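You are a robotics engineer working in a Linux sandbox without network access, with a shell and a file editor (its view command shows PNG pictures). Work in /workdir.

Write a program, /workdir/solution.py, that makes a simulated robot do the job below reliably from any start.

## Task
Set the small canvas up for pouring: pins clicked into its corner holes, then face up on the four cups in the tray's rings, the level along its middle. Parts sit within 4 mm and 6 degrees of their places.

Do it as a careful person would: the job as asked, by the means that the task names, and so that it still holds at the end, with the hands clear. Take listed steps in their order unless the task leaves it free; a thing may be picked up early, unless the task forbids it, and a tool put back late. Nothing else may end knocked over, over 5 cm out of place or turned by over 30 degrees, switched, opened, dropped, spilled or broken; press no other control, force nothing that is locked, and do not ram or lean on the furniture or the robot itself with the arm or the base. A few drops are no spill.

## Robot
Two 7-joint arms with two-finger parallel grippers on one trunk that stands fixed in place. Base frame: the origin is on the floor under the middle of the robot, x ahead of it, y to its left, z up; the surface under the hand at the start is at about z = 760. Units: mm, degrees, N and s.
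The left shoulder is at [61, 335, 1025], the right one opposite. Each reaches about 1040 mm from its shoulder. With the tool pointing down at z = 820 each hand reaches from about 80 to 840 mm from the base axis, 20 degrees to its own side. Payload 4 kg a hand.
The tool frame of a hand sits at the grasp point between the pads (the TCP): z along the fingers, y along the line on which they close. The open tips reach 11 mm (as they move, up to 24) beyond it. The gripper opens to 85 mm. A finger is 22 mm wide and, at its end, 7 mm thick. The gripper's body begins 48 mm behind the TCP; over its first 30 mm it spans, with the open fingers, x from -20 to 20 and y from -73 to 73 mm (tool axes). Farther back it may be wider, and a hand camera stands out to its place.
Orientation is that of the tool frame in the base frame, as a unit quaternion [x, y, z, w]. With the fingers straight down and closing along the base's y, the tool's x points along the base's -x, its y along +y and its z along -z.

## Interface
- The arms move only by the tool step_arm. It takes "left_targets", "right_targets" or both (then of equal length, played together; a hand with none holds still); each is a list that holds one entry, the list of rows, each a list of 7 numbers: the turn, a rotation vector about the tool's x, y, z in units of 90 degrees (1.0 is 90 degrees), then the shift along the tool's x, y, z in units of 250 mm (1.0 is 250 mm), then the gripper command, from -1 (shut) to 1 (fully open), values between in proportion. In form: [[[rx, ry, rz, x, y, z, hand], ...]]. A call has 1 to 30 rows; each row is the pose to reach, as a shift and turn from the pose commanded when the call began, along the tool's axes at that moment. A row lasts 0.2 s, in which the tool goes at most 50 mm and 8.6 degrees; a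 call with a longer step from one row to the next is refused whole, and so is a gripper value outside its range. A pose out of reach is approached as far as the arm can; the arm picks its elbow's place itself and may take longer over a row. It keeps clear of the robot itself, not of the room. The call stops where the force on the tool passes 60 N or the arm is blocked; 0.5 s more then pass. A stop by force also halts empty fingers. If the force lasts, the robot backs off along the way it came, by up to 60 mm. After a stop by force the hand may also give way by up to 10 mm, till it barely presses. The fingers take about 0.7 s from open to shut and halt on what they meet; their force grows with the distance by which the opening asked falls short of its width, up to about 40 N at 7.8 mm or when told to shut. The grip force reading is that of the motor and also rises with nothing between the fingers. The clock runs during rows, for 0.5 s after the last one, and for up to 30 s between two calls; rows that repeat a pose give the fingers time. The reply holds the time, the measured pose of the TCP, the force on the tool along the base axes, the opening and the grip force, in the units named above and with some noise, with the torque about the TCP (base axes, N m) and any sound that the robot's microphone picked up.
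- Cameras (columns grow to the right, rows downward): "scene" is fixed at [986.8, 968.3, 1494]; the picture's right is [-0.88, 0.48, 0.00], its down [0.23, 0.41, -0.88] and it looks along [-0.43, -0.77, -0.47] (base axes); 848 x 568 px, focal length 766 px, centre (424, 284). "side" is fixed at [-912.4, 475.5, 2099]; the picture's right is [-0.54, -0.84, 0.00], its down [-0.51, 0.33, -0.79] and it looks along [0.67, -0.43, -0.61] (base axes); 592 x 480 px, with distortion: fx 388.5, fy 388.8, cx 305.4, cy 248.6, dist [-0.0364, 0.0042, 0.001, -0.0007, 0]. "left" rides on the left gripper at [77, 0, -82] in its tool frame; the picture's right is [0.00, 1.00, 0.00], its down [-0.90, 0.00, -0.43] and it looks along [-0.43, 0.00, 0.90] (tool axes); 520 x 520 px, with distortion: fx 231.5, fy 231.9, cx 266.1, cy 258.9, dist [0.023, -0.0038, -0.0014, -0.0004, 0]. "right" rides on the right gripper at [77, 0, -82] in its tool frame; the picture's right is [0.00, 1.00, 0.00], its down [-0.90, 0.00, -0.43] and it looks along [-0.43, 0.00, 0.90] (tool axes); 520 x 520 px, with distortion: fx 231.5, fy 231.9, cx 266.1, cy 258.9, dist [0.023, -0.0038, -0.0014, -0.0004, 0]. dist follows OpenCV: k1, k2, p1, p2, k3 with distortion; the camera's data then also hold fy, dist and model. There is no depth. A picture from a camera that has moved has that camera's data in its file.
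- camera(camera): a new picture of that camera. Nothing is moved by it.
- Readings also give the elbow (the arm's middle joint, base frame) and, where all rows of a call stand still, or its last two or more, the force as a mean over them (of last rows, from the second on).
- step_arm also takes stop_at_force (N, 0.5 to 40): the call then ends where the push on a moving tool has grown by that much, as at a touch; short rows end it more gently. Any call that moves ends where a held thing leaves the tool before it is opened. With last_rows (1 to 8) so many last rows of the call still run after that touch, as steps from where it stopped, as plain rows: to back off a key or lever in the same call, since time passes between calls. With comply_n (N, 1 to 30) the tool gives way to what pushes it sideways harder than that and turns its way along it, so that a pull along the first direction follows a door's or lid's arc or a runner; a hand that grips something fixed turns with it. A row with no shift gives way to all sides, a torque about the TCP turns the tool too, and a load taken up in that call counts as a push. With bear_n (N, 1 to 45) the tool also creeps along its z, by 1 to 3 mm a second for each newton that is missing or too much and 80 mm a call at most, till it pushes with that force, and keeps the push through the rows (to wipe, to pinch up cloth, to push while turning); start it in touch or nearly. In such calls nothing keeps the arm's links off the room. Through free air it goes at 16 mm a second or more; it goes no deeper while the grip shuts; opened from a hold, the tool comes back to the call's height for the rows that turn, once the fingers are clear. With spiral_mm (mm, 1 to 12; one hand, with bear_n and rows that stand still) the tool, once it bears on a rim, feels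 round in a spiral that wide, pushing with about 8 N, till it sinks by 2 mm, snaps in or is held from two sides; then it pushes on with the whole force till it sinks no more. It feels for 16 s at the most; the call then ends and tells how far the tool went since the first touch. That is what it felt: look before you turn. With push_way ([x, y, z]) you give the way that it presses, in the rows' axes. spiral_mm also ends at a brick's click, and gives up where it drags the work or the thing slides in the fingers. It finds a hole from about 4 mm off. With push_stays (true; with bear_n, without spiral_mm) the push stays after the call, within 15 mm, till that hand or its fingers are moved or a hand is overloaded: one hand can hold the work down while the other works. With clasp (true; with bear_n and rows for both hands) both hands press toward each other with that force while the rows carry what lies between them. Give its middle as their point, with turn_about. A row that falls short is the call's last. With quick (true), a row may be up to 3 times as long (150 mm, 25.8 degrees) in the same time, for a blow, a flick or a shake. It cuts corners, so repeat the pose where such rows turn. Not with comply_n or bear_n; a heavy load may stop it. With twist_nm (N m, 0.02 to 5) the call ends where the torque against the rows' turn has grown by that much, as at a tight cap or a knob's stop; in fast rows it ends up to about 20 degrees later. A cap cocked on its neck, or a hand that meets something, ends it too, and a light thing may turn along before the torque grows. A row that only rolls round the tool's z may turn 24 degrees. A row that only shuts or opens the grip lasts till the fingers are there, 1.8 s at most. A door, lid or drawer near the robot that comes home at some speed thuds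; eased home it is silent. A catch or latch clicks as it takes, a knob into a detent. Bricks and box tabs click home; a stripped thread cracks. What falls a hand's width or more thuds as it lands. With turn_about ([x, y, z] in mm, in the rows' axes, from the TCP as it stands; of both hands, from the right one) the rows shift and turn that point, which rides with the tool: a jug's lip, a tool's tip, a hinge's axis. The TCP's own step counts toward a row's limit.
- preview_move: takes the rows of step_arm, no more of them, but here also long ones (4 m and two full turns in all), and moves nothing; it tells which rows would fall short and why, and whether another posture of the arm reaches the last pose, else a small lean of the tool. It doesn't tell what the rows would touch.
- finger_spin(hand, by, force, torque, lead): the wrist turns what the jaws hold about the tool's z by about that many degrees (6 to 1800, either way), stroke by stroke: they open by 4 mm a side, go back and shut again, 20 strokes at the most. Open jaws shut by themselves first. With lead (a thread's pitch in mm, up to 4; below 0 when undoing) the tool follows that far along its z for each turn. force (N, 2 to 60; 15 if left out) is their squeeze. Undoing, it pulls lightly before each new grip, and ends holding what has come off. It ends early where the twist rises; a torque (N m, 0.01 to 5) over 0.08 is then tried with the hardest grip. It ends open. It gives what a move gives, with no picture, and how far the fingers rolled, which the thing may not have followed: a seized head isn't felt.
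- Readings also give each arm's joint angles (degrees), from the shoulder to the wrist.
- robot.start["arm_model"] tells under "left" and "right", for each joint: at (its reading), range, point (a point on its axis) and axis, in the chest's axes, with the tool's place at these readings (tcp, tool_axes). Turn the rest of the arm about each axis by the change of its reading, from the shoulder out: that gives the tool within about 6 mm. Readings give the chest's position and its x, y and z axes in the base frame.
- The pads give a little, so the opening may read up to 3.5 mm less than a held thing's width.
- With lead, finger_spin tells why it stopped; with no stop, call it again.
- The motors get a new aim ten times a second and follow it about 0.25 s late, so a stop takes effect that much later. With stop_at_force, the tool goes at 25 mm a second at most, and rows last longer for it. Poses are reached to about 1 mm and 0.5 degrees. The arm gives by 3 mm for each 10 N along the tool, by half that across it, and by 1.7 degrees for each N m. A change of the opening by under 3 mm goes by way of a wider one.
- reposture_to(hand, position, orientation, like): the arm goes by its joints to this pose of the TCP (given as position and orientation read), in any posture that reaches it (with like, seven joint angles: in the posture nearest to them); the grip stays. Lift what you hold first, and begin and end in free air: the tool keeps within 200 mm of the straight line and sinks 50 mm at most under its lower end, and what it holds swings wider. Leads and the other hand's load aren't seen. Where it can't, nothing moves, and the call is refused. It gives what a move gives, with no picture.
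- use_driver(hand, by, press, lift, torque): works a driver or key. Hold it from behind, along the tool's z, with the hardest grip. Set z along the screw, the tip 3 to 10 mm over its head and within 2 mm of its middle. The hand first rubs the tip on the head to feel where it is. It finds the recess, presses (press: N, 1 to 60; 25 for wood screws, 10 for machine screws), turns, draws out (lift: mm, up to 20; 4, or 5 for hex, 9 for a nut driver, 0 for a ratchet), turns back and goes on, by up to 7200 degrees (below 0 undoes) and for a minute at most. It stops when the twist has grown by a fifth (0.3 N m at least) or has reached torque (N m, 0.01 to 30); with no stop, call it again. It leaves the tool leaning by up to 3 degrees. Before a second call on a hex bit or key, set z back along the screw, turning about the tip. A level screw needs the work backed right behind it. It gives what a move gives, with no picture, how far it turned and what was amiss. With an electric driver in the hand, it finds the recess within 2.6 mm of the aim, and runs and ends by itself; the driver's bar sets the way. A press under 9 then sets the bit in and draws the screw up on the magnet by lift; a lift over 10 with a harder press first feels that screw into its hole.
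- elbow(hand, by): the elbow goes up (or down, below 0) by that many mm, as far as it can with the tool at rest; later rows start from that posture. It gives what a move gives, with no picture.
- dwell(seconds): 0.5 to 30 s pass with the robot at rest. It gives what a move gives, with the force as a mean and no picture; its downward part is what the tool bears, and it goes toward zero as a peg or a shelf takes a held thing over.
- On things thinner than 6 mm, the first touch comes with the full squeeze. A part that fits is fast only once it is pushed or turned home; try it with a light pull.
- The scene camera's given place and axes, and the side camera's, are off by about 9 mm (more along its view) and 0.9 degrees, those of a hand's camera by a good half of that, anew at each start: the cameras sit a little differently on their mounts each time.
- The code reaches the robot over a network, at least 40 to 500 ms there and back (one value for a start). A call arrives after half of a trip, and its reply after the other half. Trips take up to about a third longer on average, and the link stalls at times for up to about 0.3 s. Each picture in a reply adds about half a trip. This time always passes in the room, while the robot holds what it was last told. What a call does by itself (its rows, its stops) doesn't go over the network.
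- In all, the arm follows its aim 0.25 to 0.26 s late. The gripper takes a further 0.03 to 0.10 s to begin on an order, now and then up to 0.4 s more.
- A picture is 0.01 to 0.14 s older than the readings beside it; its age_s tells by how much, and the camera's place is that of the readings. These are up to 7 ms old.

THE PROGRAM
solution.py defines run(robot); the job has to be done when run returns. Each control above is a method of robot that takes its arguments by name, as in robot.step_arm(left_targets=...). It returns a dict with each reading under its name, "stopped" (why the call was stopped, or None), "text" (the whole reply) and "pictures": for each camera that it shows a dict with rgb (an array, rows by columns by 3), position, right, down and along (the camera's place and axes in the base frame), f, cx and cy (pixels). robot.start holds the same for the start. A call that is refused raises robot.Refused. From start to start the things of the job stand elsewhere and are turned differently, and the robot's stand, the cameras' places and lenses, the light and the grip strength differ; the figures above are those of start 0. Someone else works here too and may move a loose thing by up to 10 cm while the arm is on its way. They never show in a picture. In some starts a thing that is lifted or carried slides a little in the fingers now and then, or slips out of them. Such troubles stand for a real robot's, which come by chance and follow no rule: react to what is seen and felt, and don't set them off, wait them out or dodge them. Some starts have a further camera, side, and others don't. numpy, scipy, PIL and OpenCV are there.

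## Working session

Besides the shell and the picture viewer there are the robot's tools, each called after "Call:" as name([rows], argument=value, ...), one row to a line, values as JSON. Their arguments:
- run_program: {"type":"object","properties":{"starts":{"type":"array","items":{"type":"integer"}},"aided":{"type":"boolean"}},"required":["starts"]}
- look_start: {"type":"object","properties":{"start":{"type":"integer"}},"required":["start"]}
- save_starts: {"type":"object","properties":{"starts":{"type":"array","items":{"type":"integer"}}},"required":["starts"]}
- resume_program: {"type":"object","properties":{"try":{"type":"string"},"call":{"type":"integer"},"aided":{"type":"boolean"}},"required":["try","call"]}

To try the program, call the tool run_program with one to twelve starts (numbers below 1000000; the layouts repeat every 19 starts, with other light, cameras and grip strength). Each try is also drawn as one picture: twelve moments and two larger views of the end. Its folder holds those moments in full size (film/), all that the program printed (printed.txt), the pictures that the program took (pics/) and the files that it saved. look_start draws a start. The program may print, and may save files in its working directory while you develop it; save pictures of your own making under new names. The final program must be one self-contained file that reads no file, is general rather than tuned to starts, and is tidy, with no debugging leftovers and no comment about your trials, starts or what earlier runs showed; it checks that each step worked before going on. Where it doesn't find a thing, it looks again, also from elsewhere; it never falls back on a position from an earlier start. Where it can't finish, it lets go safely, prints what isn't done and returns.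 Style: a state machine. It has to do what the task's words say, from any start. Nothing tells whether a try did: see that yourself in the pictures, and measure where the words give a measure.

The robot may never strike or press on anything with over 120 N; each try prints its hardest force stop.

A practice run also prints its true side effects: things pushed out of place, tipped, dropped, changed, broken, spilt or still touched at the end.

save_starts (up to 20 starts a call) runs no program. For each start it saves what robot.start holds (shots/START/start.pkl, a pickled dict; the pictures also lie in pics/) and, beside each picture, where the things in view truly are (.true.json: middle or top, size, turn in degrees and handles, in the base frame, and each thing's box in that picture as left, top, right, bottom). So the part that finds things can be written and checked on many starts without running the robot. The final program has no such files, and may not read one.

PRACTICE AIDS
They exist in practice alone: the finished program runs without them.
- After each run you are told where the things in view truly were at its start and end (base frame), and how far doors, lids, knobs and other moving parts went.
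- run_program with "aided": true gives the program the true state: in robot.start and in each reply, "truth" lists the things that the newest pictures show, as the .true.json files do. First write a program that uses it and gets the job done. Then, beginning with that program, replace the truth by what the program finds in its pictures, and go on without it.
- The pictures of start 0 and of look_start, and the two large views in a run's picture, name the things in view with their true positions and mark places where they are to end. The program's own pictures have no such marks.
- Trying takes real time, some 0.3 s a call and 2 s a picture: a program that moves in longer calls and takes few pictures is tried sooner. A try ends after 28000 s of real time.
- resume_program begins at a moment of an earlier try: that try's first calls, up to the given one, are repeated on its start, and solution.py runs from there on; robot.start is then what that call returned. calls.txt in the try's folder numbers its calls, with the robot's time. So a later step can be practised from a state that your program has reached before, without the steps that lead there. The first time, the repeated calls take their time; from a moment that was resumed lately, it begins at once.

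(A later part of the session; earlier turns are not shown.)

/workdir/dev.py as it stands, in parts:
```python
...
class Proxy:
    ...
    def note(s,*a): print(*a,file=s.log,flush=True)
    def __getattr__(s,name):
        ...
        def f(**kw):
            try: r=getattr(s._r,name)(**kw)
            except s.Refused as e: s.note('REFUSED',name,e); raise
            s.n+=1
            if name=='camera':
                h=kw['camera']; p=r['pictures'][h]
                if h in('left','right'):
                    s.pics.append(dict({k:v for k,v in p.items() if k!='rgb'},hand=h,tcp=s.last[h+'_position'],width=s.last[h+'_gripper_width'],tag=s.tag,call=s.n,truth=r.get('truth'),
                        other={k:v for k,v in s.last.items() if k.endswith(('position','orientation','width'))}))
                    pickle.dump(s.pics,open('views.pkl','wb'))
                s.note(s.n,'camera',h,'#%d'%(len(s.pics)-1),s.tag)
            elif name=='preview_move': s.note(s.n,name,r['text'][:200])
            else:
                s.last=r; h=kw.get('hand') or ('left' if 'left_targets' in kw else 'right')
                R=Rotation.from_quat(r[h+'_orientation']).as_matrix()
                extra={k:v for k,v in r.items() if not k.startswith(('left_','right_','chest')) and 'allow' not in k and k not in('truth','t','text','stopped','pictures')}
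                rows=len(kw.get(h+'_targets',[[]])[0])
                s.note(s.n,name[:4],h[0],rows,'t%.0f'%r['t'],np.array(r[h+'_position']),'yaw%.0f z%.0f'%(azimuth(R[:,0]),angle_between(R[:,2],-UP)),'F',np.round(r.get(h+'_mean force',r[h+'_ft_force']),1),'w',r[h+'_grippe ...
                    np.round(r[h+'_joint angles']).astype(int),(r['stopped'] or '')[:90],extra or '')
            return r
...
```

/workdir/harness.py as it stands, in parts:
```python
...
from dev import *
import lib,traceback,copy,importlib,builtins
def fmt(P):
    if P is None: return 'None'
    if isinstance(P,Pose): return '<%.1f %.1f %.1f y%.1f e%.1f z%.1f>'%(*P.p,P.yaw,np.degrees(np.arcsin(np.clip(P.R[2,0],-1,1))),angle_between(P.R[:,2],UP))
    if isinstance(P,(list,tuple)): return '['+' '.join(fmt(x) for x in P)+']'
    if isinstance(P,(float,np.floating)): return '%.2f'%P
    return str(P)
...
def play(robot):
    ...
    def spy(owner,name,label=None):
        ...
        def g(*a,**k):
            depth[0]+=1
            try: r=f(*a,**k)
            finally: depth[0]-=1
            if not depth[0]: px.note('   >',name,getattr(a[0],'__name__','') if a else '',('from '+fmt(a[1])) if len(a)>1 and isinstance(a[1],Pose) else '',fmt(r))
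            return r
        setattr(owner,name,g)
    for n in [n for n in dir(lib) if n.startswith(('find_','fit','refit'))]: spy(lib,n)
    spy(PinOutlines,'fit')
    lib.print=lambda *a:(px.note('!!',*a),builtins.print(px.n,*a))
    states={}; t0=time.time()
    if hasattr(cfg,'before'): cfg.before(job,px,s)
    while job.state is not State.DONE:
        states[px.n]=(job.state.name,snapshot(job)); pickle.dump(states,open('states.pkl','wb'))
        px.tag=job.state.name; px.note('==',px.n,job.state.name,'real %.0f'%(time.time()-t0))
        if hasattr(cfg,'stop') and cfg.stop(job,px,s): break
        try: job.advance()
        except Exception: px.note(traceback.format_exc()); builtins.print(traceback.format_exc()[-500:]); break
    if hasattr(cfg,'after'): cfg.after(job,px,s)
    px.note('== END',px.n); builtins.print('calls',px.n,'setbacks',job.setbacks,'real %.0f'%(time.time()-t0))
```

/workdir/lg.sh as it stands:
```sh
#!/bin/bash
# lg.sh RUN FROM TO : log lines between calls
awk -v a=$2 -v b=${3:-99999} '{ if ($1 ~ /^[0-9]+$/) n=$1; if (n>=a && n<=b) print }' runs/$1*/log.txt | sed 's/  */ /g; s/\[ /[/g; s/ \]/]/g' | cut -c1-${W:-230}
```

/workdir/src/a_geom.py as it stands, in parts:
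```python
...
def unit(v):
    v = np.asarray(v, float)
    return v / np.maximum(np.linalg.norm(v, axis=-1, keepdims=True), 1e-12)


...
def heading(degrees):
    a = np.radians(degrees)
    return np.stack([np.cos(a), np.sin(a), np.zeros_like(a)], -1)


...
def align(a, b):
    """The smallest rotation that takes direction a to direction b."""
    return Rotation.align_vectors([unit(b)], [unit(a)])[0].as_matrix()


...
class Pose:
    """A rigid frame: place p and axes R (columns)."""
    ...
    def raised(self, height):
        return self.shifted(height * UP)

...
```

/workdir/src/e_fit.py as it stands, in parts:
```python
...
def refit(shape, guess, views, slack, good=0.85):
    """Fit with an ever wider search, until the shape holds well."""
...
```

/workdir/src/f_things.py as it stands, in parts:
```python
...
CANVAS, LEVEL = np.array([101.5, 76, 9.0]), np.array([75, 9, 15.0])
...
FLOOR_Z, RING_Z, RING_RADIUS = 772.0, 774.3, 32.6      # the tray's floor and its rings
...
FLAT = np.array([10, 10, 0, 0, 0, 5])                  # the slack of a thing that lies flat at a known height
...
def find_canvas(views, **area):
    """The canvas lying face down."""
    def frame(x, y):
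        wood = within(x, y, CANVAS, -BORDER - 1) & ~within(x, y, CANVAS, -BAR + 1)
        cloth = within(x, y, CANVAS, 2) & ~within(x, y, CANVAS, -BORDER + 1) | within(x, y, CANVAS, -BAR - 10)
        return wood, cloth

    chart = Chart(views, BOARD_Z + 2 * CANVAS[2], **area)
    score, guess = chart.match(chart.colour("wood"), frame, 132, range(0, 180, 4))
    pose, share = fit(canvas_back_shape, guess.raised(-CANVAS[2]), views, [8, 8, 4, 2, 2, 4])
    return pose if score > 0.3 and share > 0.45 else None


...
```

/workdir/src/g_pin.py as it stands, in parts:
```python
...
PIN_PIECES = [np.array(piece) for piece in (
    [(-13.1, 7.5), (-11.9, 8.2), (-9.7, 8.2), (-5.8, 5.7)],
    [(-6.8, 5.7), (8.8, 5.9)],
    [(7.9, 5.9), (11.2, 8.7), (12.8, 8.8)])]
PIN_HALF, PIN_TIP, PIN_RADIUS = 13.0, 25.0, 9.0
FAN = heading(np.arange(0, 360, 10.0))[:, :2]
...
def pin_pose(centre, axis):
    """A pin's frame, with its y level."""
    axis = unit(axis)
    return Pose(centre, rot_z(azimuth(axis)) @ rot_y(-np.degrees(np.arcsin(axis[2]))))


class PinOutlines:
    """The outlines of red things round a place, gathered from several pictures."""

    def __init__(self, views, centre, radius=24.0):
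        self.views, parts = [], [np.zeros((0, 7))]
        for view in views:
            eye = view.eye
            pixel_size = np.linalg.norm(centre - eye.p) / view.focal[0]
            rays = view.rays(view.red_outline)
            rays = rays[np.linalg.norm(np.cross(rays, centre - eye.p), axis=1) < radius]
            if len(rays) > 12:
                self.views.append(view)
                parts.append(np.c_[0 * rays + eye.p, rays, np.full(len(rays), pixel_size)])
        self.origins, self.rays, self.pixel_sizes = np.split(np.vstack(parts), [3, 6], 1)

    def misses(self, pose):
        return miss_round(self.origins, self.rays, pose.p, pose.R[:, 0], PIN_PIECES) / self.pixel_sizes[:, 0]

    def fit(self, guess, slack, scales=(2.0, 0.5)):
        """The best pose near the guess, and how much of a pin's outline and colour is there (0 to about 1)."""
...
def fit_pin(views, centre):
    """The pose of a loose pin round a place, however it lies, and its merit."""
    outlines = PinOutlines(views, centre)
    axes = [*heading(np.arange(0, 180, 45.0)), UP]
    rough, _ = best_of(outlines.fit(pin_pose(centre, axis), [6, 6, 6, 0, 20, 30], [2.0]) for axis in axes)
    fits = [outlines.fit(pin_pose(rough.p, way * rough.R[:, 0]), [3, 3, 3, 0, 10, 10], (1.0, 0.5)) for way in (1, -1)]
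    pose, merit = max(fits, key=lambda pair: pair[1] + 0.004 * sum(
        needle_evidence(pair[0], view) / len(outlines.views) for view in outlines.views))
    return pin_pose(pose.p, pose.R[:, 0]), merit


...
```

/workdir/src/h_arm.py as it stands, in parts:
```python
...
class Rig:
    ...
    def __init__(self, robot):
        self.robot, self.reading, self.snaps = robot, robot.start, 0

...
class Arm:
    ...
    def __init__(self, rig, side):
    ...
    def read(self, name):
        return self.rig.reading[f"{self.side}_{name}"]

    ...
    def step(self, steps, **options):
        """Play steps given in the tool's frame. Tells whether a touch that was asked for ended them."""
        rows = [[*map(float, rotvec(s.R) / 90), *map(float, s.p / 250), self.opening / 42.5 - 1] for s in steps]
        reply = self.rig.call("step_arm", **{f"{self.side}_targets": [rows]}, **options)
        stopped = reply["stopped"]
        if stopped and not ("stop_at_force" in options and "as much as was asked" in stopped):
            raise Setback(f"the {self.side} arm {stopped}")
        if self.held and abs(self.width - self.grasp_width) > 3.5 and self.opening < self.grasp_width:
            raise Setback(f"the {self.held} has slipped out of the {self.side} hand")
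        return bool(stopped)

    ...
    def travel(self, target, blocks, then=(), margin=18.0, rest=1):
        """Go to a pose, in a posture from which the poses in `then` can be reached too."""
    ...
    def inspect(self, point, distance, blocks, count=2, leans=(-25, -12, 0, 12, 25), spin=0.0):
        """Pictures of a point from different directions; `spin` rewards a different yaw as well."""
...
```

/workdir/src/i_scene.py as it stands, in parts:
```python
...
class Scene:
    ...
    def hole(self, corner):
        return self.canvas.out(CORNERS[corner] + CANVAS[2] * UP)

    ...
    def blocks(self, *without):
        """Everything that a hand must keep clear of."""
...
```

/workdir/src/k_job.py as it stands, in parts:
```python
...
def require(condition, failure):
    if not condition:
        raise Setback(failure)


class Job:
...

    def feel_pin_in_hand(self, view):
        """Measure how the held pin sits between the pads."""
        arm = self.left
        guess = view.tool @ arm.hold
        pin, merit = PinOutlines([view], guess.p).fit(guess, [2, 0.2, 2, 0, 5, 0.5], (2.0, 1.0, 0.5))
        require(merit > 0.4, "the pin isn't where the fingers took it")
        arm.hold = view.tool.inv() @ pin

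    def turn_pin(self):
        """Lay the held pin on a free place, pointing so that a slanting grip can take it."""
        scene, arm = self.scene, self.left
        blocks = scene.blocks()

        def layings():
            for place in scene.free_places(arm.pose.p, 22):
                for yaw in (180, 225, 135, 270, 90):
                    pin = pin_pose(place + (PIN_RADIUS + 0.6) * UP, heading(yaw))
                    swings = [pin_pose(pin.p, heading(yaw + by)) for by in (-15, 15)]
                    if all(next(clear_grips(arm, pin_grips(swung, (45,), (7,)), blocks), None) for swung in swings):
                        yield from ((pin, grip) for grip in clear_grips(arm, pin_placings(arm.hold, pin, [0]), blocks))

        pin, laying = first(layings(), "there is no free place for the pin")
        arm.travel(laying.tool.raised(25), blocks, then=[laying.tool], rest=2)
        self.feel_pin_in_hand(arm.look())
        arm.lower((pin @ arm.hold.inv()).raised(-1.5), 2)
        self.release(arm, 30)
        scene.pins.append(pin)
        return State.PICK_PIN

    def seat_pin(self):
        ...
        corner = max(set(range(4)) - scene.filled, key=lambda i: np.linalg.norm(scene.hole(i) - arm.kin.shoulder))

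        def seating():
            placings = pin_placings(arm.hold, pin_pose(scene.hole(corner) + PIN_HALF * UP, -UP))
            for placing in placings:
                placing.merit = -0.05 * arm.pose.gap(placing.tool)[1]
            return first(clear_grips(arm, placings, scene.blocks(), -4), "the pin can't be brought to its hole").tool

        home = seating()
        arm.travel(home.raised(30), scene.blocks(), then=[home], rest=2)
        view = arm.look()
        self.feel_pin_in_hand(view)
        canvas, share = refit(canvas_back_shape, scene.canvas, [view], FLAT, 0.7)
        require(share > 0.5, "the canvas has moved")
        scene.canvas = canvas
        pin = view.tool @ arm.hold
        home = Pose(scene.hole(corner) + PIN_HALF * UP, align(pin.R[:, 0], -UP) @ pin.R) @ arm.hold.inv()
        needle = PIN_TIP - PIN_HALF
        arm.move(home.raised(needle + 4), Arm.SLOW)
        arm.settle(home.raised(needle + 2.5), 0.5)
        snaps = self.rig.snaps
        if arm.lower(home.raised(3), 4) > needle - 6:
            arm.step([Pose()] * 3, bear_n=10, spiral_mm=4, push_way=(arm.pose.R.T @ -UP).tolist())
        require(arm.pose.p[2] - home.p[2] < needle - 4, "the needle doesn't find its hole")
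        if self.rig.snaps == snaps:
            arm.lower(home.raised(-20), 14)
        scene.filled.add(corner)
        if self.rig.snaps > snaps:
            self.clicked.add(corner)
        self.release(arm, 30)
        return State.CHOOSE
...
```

View /workdir/v/a.png

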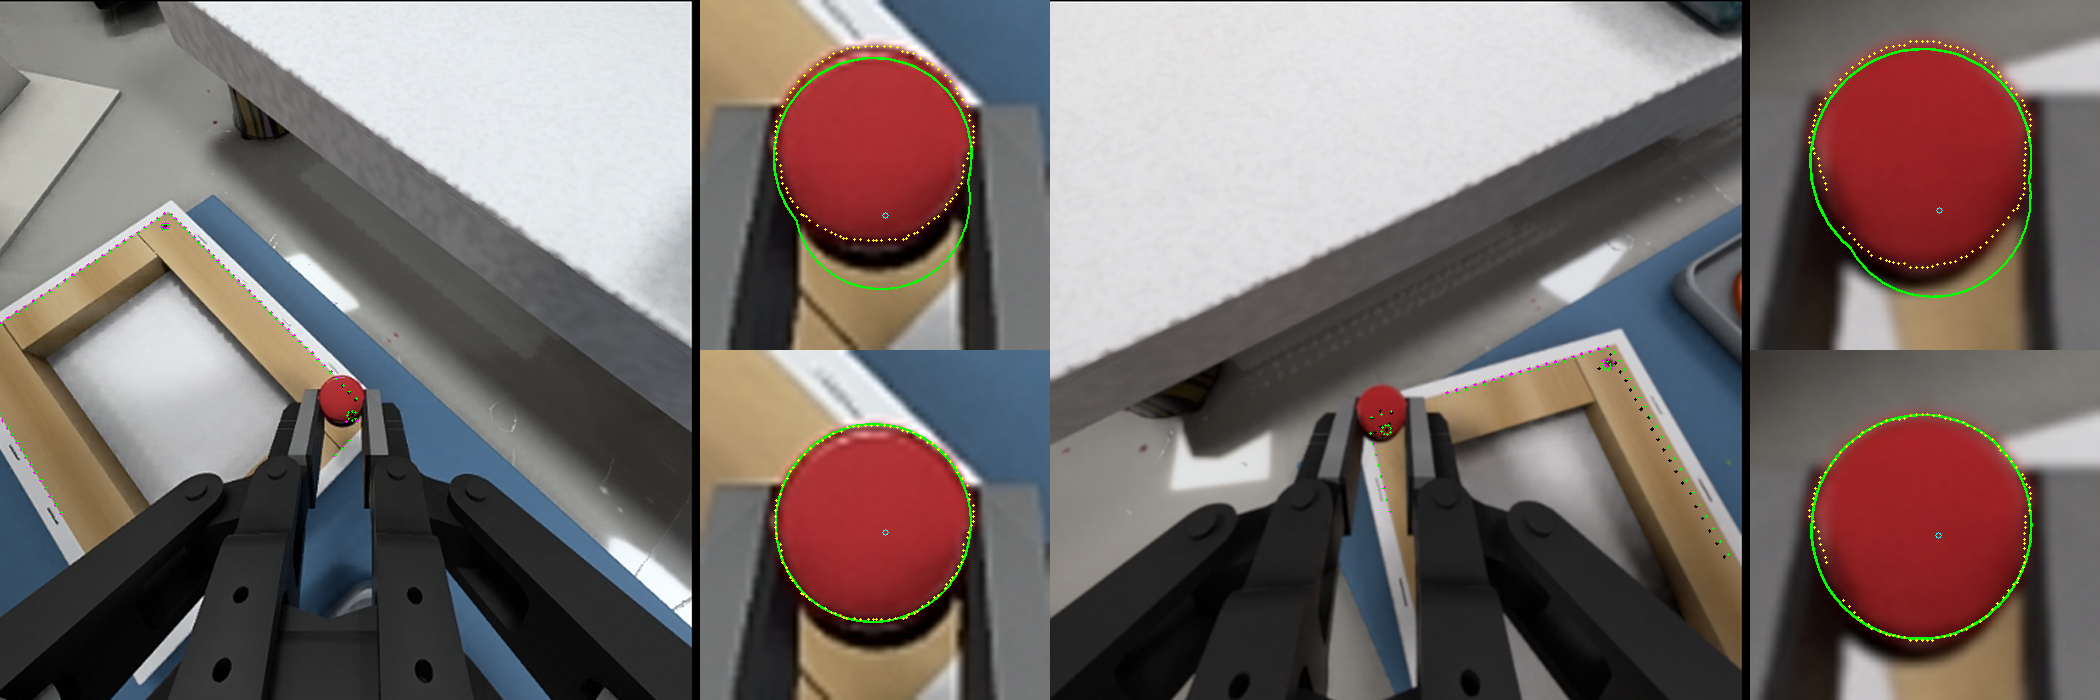

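```bash
cd /workdir; python - <<'EOF'
s=open('src/g_pin.py').read()
s=s.replace('''    def __init__(self, views, centre, radius=24.0):
        self.views, parts = [], [np.zeros((0, 7))]''','''    def __init__(self, views, centre, radius=24.0, pieces=PIN_PIECES):
        self.views, self.pieces, parts = [], pieces, [np.zeros((0, 7))]''').replace("pose.R[:, 0], PIN_PIECES) /","pose.R[:, 0], self.pieces) /")
s=s.replace("PIN_HALF, PIN_TIP, PIN_RADIUS = 13.0, 25.0, 9.0","PIN_HALF, PIN_TIP, PIN_RADIUS = 13.0, 25.0, 8.65")
s=s.replace('''    return pin_pose(pose.p, pose.R[:, 0]), merit
''','''    for support in (TABLE_Z, BOARD_Z, FLOOR_Z):
        if abs(pose.p[2] - PIN_RADIUS - support) < 2 and abs(pose.R[2, 0]) < 0.08:
            flat = pin_pose([*pose.p[:2], support + PIN_RADIUS], heading(pose.yaw) + 0.015 * UP)
            pose = outlines.fit(flat, [2, 2, 0, 0, 0, 5], [0.5])[0]
    return pin_pose(pose.p, pose.R[:, 0]), merit
''')
open('src/g_pin.py','w').write(s)
s=open('src/h_arm.py').read()
s=s.replace('''        if stopped and not ("stop_at_force" in options and "as much as was asked" in stopped):''','''        if stopped and "spiral_mm" not in options and "as much as was asked" not in stopped:''')
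open('src/h_arm.py','w').write(s)
s=open('src/k_job.py').read()
a=s.index('    def feel_pin_in_hand'); b=s.index('    def turn_pin')
s=s[:a]+'''    def check_pin_in_hand(self, view):
        """Measure how far the held pin has slid between the pads; seen from the knob, its flange is in shadow."""
        arm = self.left
        guess = view.tool @ arm.hold
        end_on = unit(guess.p - view.eye.p) @ guess.R[:, 0] > 0.85
        outlines = PinOutlines([view], guess.p, pieces=PIN_PIECES[:2] if end_on else PIN_PIECES)
        pin, merit = outlines.fit(guess, [0.5, 0.3, 3, 0, 0, 0] if end_on else [3, 0.3, 0.3, 0, 0, 0], (3.0, 1.0, 0.5))
        require(merit > 0.3, "the pin isn't where the fingers took it")
        arm.hold = view.tool.inv() @ pin

    def look_at_canvas(self):
        scene = self.scene
        views = self.left.inspect(scene.canvas.p, 235, scene.blocks(), 2, (-12, 0, 12, 25))
        canvas, share = refit(canvas_back_shape, scene.canvas, views, [6, 6, 0.3, 0.3, 0.3, 3], 0.75)
        require(share > 0.55, "the canvas is no longer where it was seen")
        scene.canvas = canvas

'''+s[b:]
s=s.replace("self.feel_pin_in_hand","self.check_pin_in_hand")
s=s.replace('''        home = seating()
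        arm.travel(home.raised(30), scene.blocks(), then=[home], rest=2)
        view = arm.look()
        self.check_pin_in_hand(view)
        canvas, share = refit(canvas_back_shape, scene.canvas, [view], FLAT, 0.7)
        require(share > 0.5, "the canvas has moved")
        scene.canvas = canvas
        pin = view.tool @ arm.hold
        home = Pose(scene.hole(corner) + PIN_HALF * UP, align(pin.R[:, 0], -UP) @ pin.R) @ arm.hold.inv()
''','''        self.look_at_canvas()
        home = seating()
        arm.travel(home.raised(30), scene.blocks(), then=[home], rest=2)
        view, seated = arm.look(), home @ arm.hold
        self.check_pin_in_hand(view)
        require(fit(canvas_back_shape, scene.canvas, [view], [0.5, 0.5, 0, 0, 0, 0.2], [3])[1] > 0.25, "the canvas has moved")
        home = seated @ arm.hold.inv()
''')
s=s.replace("bear_n=10, spiral_mm=4","bear_n=14, spiral_mm=4")
open('src/k_job.py','w').write(s)
s=open('src/f_things.py').read()
s=s.replace('''    pose, share = fit(canvas_back_shape, guess.raised(-CANVAS[2]), views, [8, 8, 4, 2, 2, 4])''','''    pose, share = fit(canvas_back_shape, guess.raised(-CANVAS[2]), views, [8, 8, 0.3, 0.3, 0.3, 4])''')
open('src/f_things.py','w').write(s)
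s=open('harness.py').read()
s=s.replace("    spy(PinOutlines,'fit')\n","""    spy(PinOutlines,'fit')
    if not hasattr(Arm,'look0'): Arm.look0=Arm.look
    def look(a):
        v=Arm.look0(a); tr=px.pics[-1].get('truth')
        for b in job.arms:
            if tr and b.held:
                P=b.pose@b.hold; c=P.out([6,0,0]) if b.held=='pin' else P.p
                ts=[t for t in tr if t['name'].endswith(b.held) and np.linalg.norm(t['centre']-c)<60]
                if ts:
                    t=min(ts,key=lambda t:np.linalg.norm(t['centre']-c)); px.note('   T held',b.held,'err(own axes)',P.R.T@(t['centre']-c),'true yaw/tilt',t['yaw'],t['tilt'],'mine',fmt(P))
        return v
    Arm.look=look
""")
open('harness.py','w').write(s)
s=open('dev.py').read()
s=s.replace("k not in('truth','t','text','stopped','pictures')}","k not in('truth','t','text','stopped','pictures') and not k.startswith('stopped')}").replace("(r['stopped'] or '')[:90],extra or '')","re.sub(r'stopped in row|\\(\\w+ hand\\)|; the commanded.*|the force on the tool changed by','',r['stopped'] or '')[:130],str(extra or '').replace('the left tool went since the first touch','went')[:200])")
s=s.replace("import lib\n","import lib,re\n",1)
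open('dev.py','w').write(s)
EOF
cat > cfg.py <<'EOF'
CALL=63; TRY='013'
EOF
grep -n "==" runs/013_start9/log.txt
```

```text
1:== 0 SURVEY real 0
61:== 50 CHOOSE real 99
62:== 50 PICK_PIN real 99
81:== 66 SEAT_PIN real 127
96:== 77 RECOVER real 142
97:== 77 GIVE_UP real 142
98:== END 77
```

Call:
resume_program(try="013_start0", call=63, aided=true)

```text
start 0: the program ran to its end; ended at 604 s after 211 calls; force stops 0; side effects: none; picture: runs/014_start0/film.png
truly, at the start (base frame, mm): drip tray middle [589.0, -98.0, 776.0], turned 84.0 degrees; riser cup middle [622.0, -312.0, 793.0], turned -63.0 degrees; riser cup middle [584.0, -428.0, 793.0], turned 99.0 degrees; riser cup middle [797.0, -166.0, 793.0], turned -78.0 degrees; riser cup middle [784.0, -298.0, 793.0], turned -71.0 degrees; small canvas middle [695.0, 173.0, 777.0], turned -90.0 degrees; pocket level middle [490.0, -362.0, 783.0], turned 114.0 degrees; giant push pin middle [477.0, 84.0, 777.0], turned -164.0 degrees; giant push pin middle [490.0, 131.0, 777.0], turned 60.0 degrees; giant push pin middle [568.0, 254.0, 777.0], turned 70.0 degrees; giant push pin middle [491.0, 247.0, 777.0], turned -179.0 degrees; cork block middle [535.0, 160.0, 776.0], turned -90.0 degrees; blue work board middle [635.0, -100.0, 764.0], turned -90.0 degrees
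truly, at the end (base frame, mm): drip tray middle [589.0, -98.0, 776.0], turned 84.0 degrees; riser cup middle [622.0, -312.0, 793.0], turned -63.0 degrees; riser cup middle [584.0, -428.0, 793.0], turned 99.0 degrees; riser cup middle [797.0, -166.0, 793.0], turned -78.0 degrees; riser cup middle [784.0, -298.0, 793.0], turned -71.0 degrees; small canvas middle [696.0, 167.0, 777.0], turned -88.0 degrees; pocket level middle [490.0, -362.0, 783.0], turned 114.0 degrees; giant push pin middle [753.0, 255.0, 793.0], turned 144.0 degrees; giant push pin middle [633.0, 251.0, 793.0], turned 141.0 degrees; giant push pin middle [639.0, 80.0, 793.0], turned -180.0 degrees; giant push pin middle [759.0, 84.0, 793.0], turned 127.0 degrees; cork block middle [535.0, 159.0, 776.0], turned -90.0 degrees; stand cup middle [888.0, 323.0, 786.0], turned -80.0 degrees; pour stand leaflet middle [625.0, 570.0, 893.0], turned -60.0 degrees; blue work board middle [635.0, -100.0, 764.0], turned -90.0 degrees; teal paint bottle middle [924.0, -8.0, 870.0], turned -91.0 degrees
calls 211 setbacks 0 real 322
```

```bash
cd /workdir; W=190 ./lg.sh 014_start0 63 | grep -v camera | grep -E "==|>|T held|stopp|asked|snap|sank|went|w 30|w 29" | sed 's/\[[-0-9 ]*\] \([0-9]\)/ \1/' | cut -c1-210
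```

```text
== 63 SEAT_PIN real 100
 T held pin err(own axes) [-0.04 -0.09 -0.28] true yaw/tilt 82.0 45 mine <647.0 172.9 906.4 y179.8 e-45.1 z45.1>
 T held pin err(own axes) [-0.5 -0.04 0.55] true yaw/tilt 140.0 20 mine <642.3 85.0 873.0 y-121.0 e-69.9 z69.9>
 > refit canvas_back_shape from <695.1 172.7 776.8 y90.1 e-0.1 z0.2> [<695.2 172.5 777.0 y90.1 e-0.2 z0.2> 0.96]
 T held pin err(own axes) [-0.43 -0.1 -0.31] true yaw/tilt 125.0 1 mine <755.8 88.7 830.6 y-37.1 e-89.8 z90.0>
 > fit from <755.8 88.7 830.6 y-44.9 e-89.9 z90.0> [<756.2 89.1 830.6 y-44.9 e-89.9 z90.0> 0.80]
 > fit canvas_back_shape from <695.2 172.5 777.0 y90.1 e-0.2 z0.2> [<695.4 172.7 777.0 y90.0 e-0.2 z0.2> 0.87]
73 step l 3 t322 [741.8 74. 820.6] yaw45 z45 F [-0.3 -0.5 0.2] w 16.3 39.4  3 : as much as was asked 
74 step l 4 t324 [742.7 73.5 815.7] yaw45 z45 F [-0.3 0.7 -1.4] w 16.3 39.6  3 : as much as was asked {'heard': 'snap'}
75 step l 3 t326 [742.5 73.2 817.1] yaw45 z45 F [-0.1 0.1 0.] w 29.9 0.0 [53 72 44 50 5 57 -86] 
76 step l 3 t327 [741.2 73.5 861.1] yaw45 z45 F [-0.6 -0.3 -0.2] w 29.9 0.1 [53 69 44 50 5 60 -84] 
== 76 CHOOSE real 119
== 76 PICK_PIN real 119
77 step l 10 t331 [430. 51. 881.7] yaw40 z0 F [-0.5 -0.1 0.1] w 29.9 0.1 [50 32 20 98 -13 53 -65] 
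79 step l 8 t334 [472.3 83. 894.2] yaw60 z25 F [-0. -0.2 0.2] w 29.9 0.0 [25 36 15 92 -36 66 -53] 
81 step l 14 t338 [465.5 88.4 895.] yaw0 z25 F [0.1 0.2 0.1] w 29.9 0.0 [28 47 7 70 -14 88 -18] 
 > find_pins [<475.3 89.5 776.7 y-74.4 e0.9 z0.9> <495.2 127.7 776.6 y149.6 e0.9 z0.9>]
 > fit from <475.3 89.5 776.7 y-74.4 e0.9 z0.9> [<475.4 90.1 776.9 y-74.2 e1.7 z1.7> 0.71]
== 90 SEAT_PIN real 139
 T held pin err(own axes) [0.44 -1.1 0.53] true yaw/tilt 103.0 54 mine <643.6 153.9 906.3 y-160.0 e-34.8 z34.8>
 T held pin err(own axes) [0.11 -0.79 1.18] true yaw/tilt 141.0 29 mine <645.7 83.1 870.7 y-120.0 e-60.0 z60.0>
 > refit canvas_back_shape from <695.2 172.5 777.0 y90.1 e-0.2 z0.2> [<695.4 171.9 777.3 y89.9 e-0.1 z0.1> 0.89]
 T held pin err(own axes) [0.12 -0.71 1.09] true yaw/tilt 141.0 2 mine <755.1 258.6 829.1 y47.9 e-89.9 z90.1>
 > fit from <755.1 258.6 829.1 y60.4 e-89.9 z90.1> [<755.0 258.3 829.2 y60.4 e-89.9 z90.1> 0.53]
 > fit canvas_back_shape from <695.4 171.9 777.3 y89.9 e-0.1 z0.1> [<695.3 171.9 777.3 y89.9 e-0.1 z0.1> 0.43]
99 step l 3 t376 [745.7 240. 819.8] yaw60 z55 F [1.3 -0.4 -0.1] w 16.6 40.1  3 : as much as was asked 
100 step l 4 t378 [745. 239.3 814.] yaw61 z55 F [-0.9 0.8 -0.2] w 16.6 39.7  3 : as much as was asked {'heard': 'snap'}
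101 step l 3 t380 [745.4 239.1 815.3] yaw60 z55 F [0. -0.1 0.1] w 29.9 0.0 [49 76 52 60 6 54 -95] 
102 step l 3 t381 [743.8 239.7 860.6] yaw60 z55 F [-0.1 0.2 0.5] w 29.9 0.0 [50 72 53 61 7 56 -92] 
== 102 CHOOSE real 157
== 102 PICK_PIN real 157
103 step l 12 t385 [563.9 195.1 878.2] yaw80 z0 F [-0.7 0.3 -0.1] w 29.9 0.0 [33 40 30 86 -22 60 -77] 
105 step l 8 t388 [576.7 242. 895.6] yaw100 z25 F [-0.2 -0. -0.2] w 29.9 0.1 [9 37 22 92 -45 62 -66] 
107 step l 14 t392 [565.1 246.7 894.2] yaw40 z25 F [-0. 0.1 -0.] w 29.9 0.2 [6 49 12 65 -24 89 -31] 
 > find_pins [<573.8 251.7 776.6 y160.5 e0.9 z0.9>]
 > fit from <573.8 251.7 776.6 y160.5 e0.9 z0.9> [<573.8 251.9 776.8 y160.3 e1.1 z1.1> 0.88]
== 118 TURN_PIN real 177
 T held pin err(own axes) [-0.17 0.05 0.24] true yaw/tilt 179.0 90 mine <577.0 -79.2 805.8 y-90.1 e0.0 z0.2>
 > fit from <577.0 -79.1 805.7 y-90.0 e-0.0 z0.2> [<577.2 -79.2 806.1 y-90.0 e-0.0 z0.2> 0.48]
122 step l 4 t421 [573.7 -71.2 800.1] yaw90 z20 F [-0.8 -0.8 0.5] w 16.9 39.3  4 : as much as was asked 
123 step l 3 t423 [573.7 -71.2 800.] yaw90 z20 F [0.2 -0.1 -0.1] w 30.1 0.1 [40 54 19 73 -43 52 -93] 
124 step l 3 t424 [574.3 -70.5 845.1] yaw90 z20 F [-1. -0.5 0.5] w 30.1 0.1 [40 51 21 71 -41 57 -96] 
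== 124 PICK_PIN real 187
125 step l 13 t429 [529.3 -118.1 884.3] yaw40 z0 F [-0. 0. 0.2] w 30.1 0.0 [51 55 21 50 -17 77 -75] 
127 step l 8 t432 [569. -88.4 900.4] yaw60 z25 F [0. -0. -0.3] w 30.1 0.1 [32 56 12 50 -36 80 -77] 
129 step l 16 t436 [502.8 -143.2 848.7] yaw40 z25 F [0.2 0.2 -0.3] w 30.1 0.0 [70 61 32 53 -3 72 -92] 
 > find_pins [<574.0 -79.8 780.7 y-91.1 e0.9 z0.9>]
 > fit from <574.0 -79.8 780.7 y-91.1 e0.9 z0.9> [<573.9 -79.7 781.0 y-91.1 e1.9 z1.9> 0.81]
== 138 SEAT_PIN real 205
 T held pin err(own axes) [-0.29 0.19 0.74] true yaw/tilt 133.0 44 mine <658.4 139.1 906.5 y-139.8 e-45.3 z45.3>
 T held pin err(own axes) [-0.3 -0.35 1.53] true yaw/tilt 176.0 18 mine <643.0 86.7 874.8 y-120.9 e-69.9 z69.9>
 > refit canvas_back_shape from <695.4 171.9 777.3 y89.9 e-0.1 z0.1> [<694.6 171.1 777.5 y90.0 e-0.1 z0.1> 0.82]
 T held pin err(own axes) [-0.24 0.08 2.13] true yaw/tilt 177.0 2 mine <633.0 84.9 829.8 y-6.7 e-89.9 z90.1>
 > fit from <633.0 84.9 829.7 y-24.4 e-89.8 z90.0> [<632.3 83.7 829.7 y-24.4 e-89.8 z90.0> 0.79]
 > fit canvas_back_shape from <694.6 171.1 777.5 y90.0 e-0.1 z0.1> [<694.4 170.8 777.5 y90.0 e-0.1 z0.1> 0.80]
148 step l 3 t473 [626.3 71.7 821.2] yaw60 z45 F [0.5 -0.3 -1.] w 16.7 39.8  3 : as much as was asked 
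149 step l 4 t475 [627.4 71.7 816.] yaw60 z45 F [-0.6 0.7 -1.4] w 16.7 39.9  3 : as much as was asked {'heard': 'snap'}
150 step l 3 t476 [626.5 72.6 816.1] yaw60 z45 F [-0.1 0.2 0.] w 30.1 0.1 [62 70 44 60 4 67 -102] 
151 step l 3 t478 [625.5 71.3 861.6] yaw60 z45 F [-0.1 0.3 -0.5] w 30.1 0.1 [62 66 44 60 5 70 -100] 
== 151 CHOOSE real 225
== 151 PICK_PIN real 225
152 step l 11 t481 [466.4 77.7 878.6] yaw60 z0 F [-0.4 -0.1 -0.4] w 30.1 0.1 [48 34 25 95 -17 55 -77] 
154 step l 9 t485 [492.9 116.2 895.] yaw80 z25 F [0. -0.2 -0.1] w 30.1 0.1 [22 33 18 99 -42 59 -62] 
156 step l 14 t489 [487.3 126.2 895.4] yaw20 z25 F [-0.2 -0.1 -0.2] w 30.1 0.1 [20 44 8 74 -19 84 -28] 
 > find_pins [<495.2 127.8 776.7 y150.0 e0.9 z0.9>]
 > fit from <495.2 127.8 776.7 y150.0 e0.9 z0.9> [<495.1 127.9 776.7 y149.8 e0.7 z0.7> 0.90]
== 167 TURN_PIN real 244
 T held pin err(own axes) [-0.25 0.13 1.06] true yaw/tilt -179.0 92 mine <573.9 -79.3 807.9 y-90.3 e0.2 z0.2>
 > fit from <573.9 -79.3 807.9 y-90.3 e0.2 z0.3> [<573.8 -78.9 808.1 y-90.3 e0.2 z0.3> 0.58]
171 step l 4 t518 [573.8 -88.5 797.3] yaw90 z0 F [0.1 -0.7 -0.2] w 17.7 39.6  4 : as much as was asked 
172 step l 3 t520 [573.8 -88.5 797.3] yaw90 z0 F [-0.2 0.2 0.2] w 30.0 0.0 [50 64 30 51 -29 71 -116] 
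173 step l 3 t521 [573.8 -89.4 841.5] yaw90 z0 F [0.8 0.9 0.4] w 30.0 0.1 [50 61 31 48 -28 77 -117] 
== 173 PICK_PIN real 253
174 step l 9 t524 [545. -130.4 885.] yaw60 z0 F [-0.2 -0.1 0.2] w 30.0 0.0 [51 59 26 42 -22 82 -94] 
176 step l 6 t526 [569.6 -87. 899.] yaw60 z25 F [0.1 0.1 -0.1] w 30.0 0.1 [33 56 14 50 -36 80 -77] 
178 step l 17 t531 [500.3 -144.8 850.3] yaw40 z25 F [0.2 0.3 -0.1] w 30.0 0.1 [71 61 33 53 -4 72 -92] 
 > find_pins [<572.2 -79.8 780.7 y-89.2 e0.9 z0.9>]
 > fit from <572.2 -79.8 780.7 y-89.2 e0.9 z0.9> [<572.3 -79.1 780.9 y-89.0 e1.8 z1.8> 0.84]
== 193 SEAT_PIN real 275
 T held pin err(own axes) [-0.33 0.14 -0.3] true yaw/tilt 125.0 46 mine <653.8 138.6 907.2 y-139.8 e-44.6 z44.6>
 T held pin err(own axes) [0.96 0.22 -0.97] true yaw/tilt 141.0 19 mine <645.5 83.4 871.9 y-119.9 e-70.1 z70.1>
 > refit canvas_back_shape from <694.6 171.1 777.5 y90.0 e-0.1 z0.1> [<694.0 170.5 777.4 y90.0 e-0.2 z0.2> 0.79]
 T held pin err(own axes) [1.26 0.36 -1.13] true yaw/tilt 141.0 1 mine <634.1 255.2 829.3 y61.3 e-89.9 z90.1>
 > fit from <634.1 255.2 829.2 y17.2 e-89.9 z90.1> [<634.7 256.0 829.0 y17.2 e-89.9 z90.1> 0.69]
 > fit canvas_back_shape from <694.0 170.5 777.4 y90.0 e-0.2 z0.2> [<694.4 171.0 777.4 y90.0 e-0.2 z0.2> 0.68]
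207 step l 3 t582 [624.5 238.8 824.1] yaw60 z45 F [-0.7 0. -1.] w 17.1 39.7  3 : as much as was asked 
208 step l 3 t599 [626.1 237.7 817.3] yaw61 z46 F [-0.5 -0.3 7.7] w 16.5 40.2 [58 62 48 88 6 41 -96] {'went': [1.2, -1.2, -3.5]}
209 step l 4 t601 [625.4 237.1 814.5] yaw60 z45 F [-1. -0.7 2.] w 16.5 39.1  3 : as much as was asked {'heard': 'snap'}
210 step l 3 t602 [625.3 234.8 813.8] yaw60 z44 F [0.1 -0. 0.1] w 29.8 0.0 [58 61 48 89 6 40 -95] 
211 step l 3 t604 [624.7 235.6 858.4] yaw60 z44 F [-0.8 0. 0.1] w 29.8 0.0 [58 57 49 89 8 43 -92] 
== 211 CHOOSE real 322
== END 211
```

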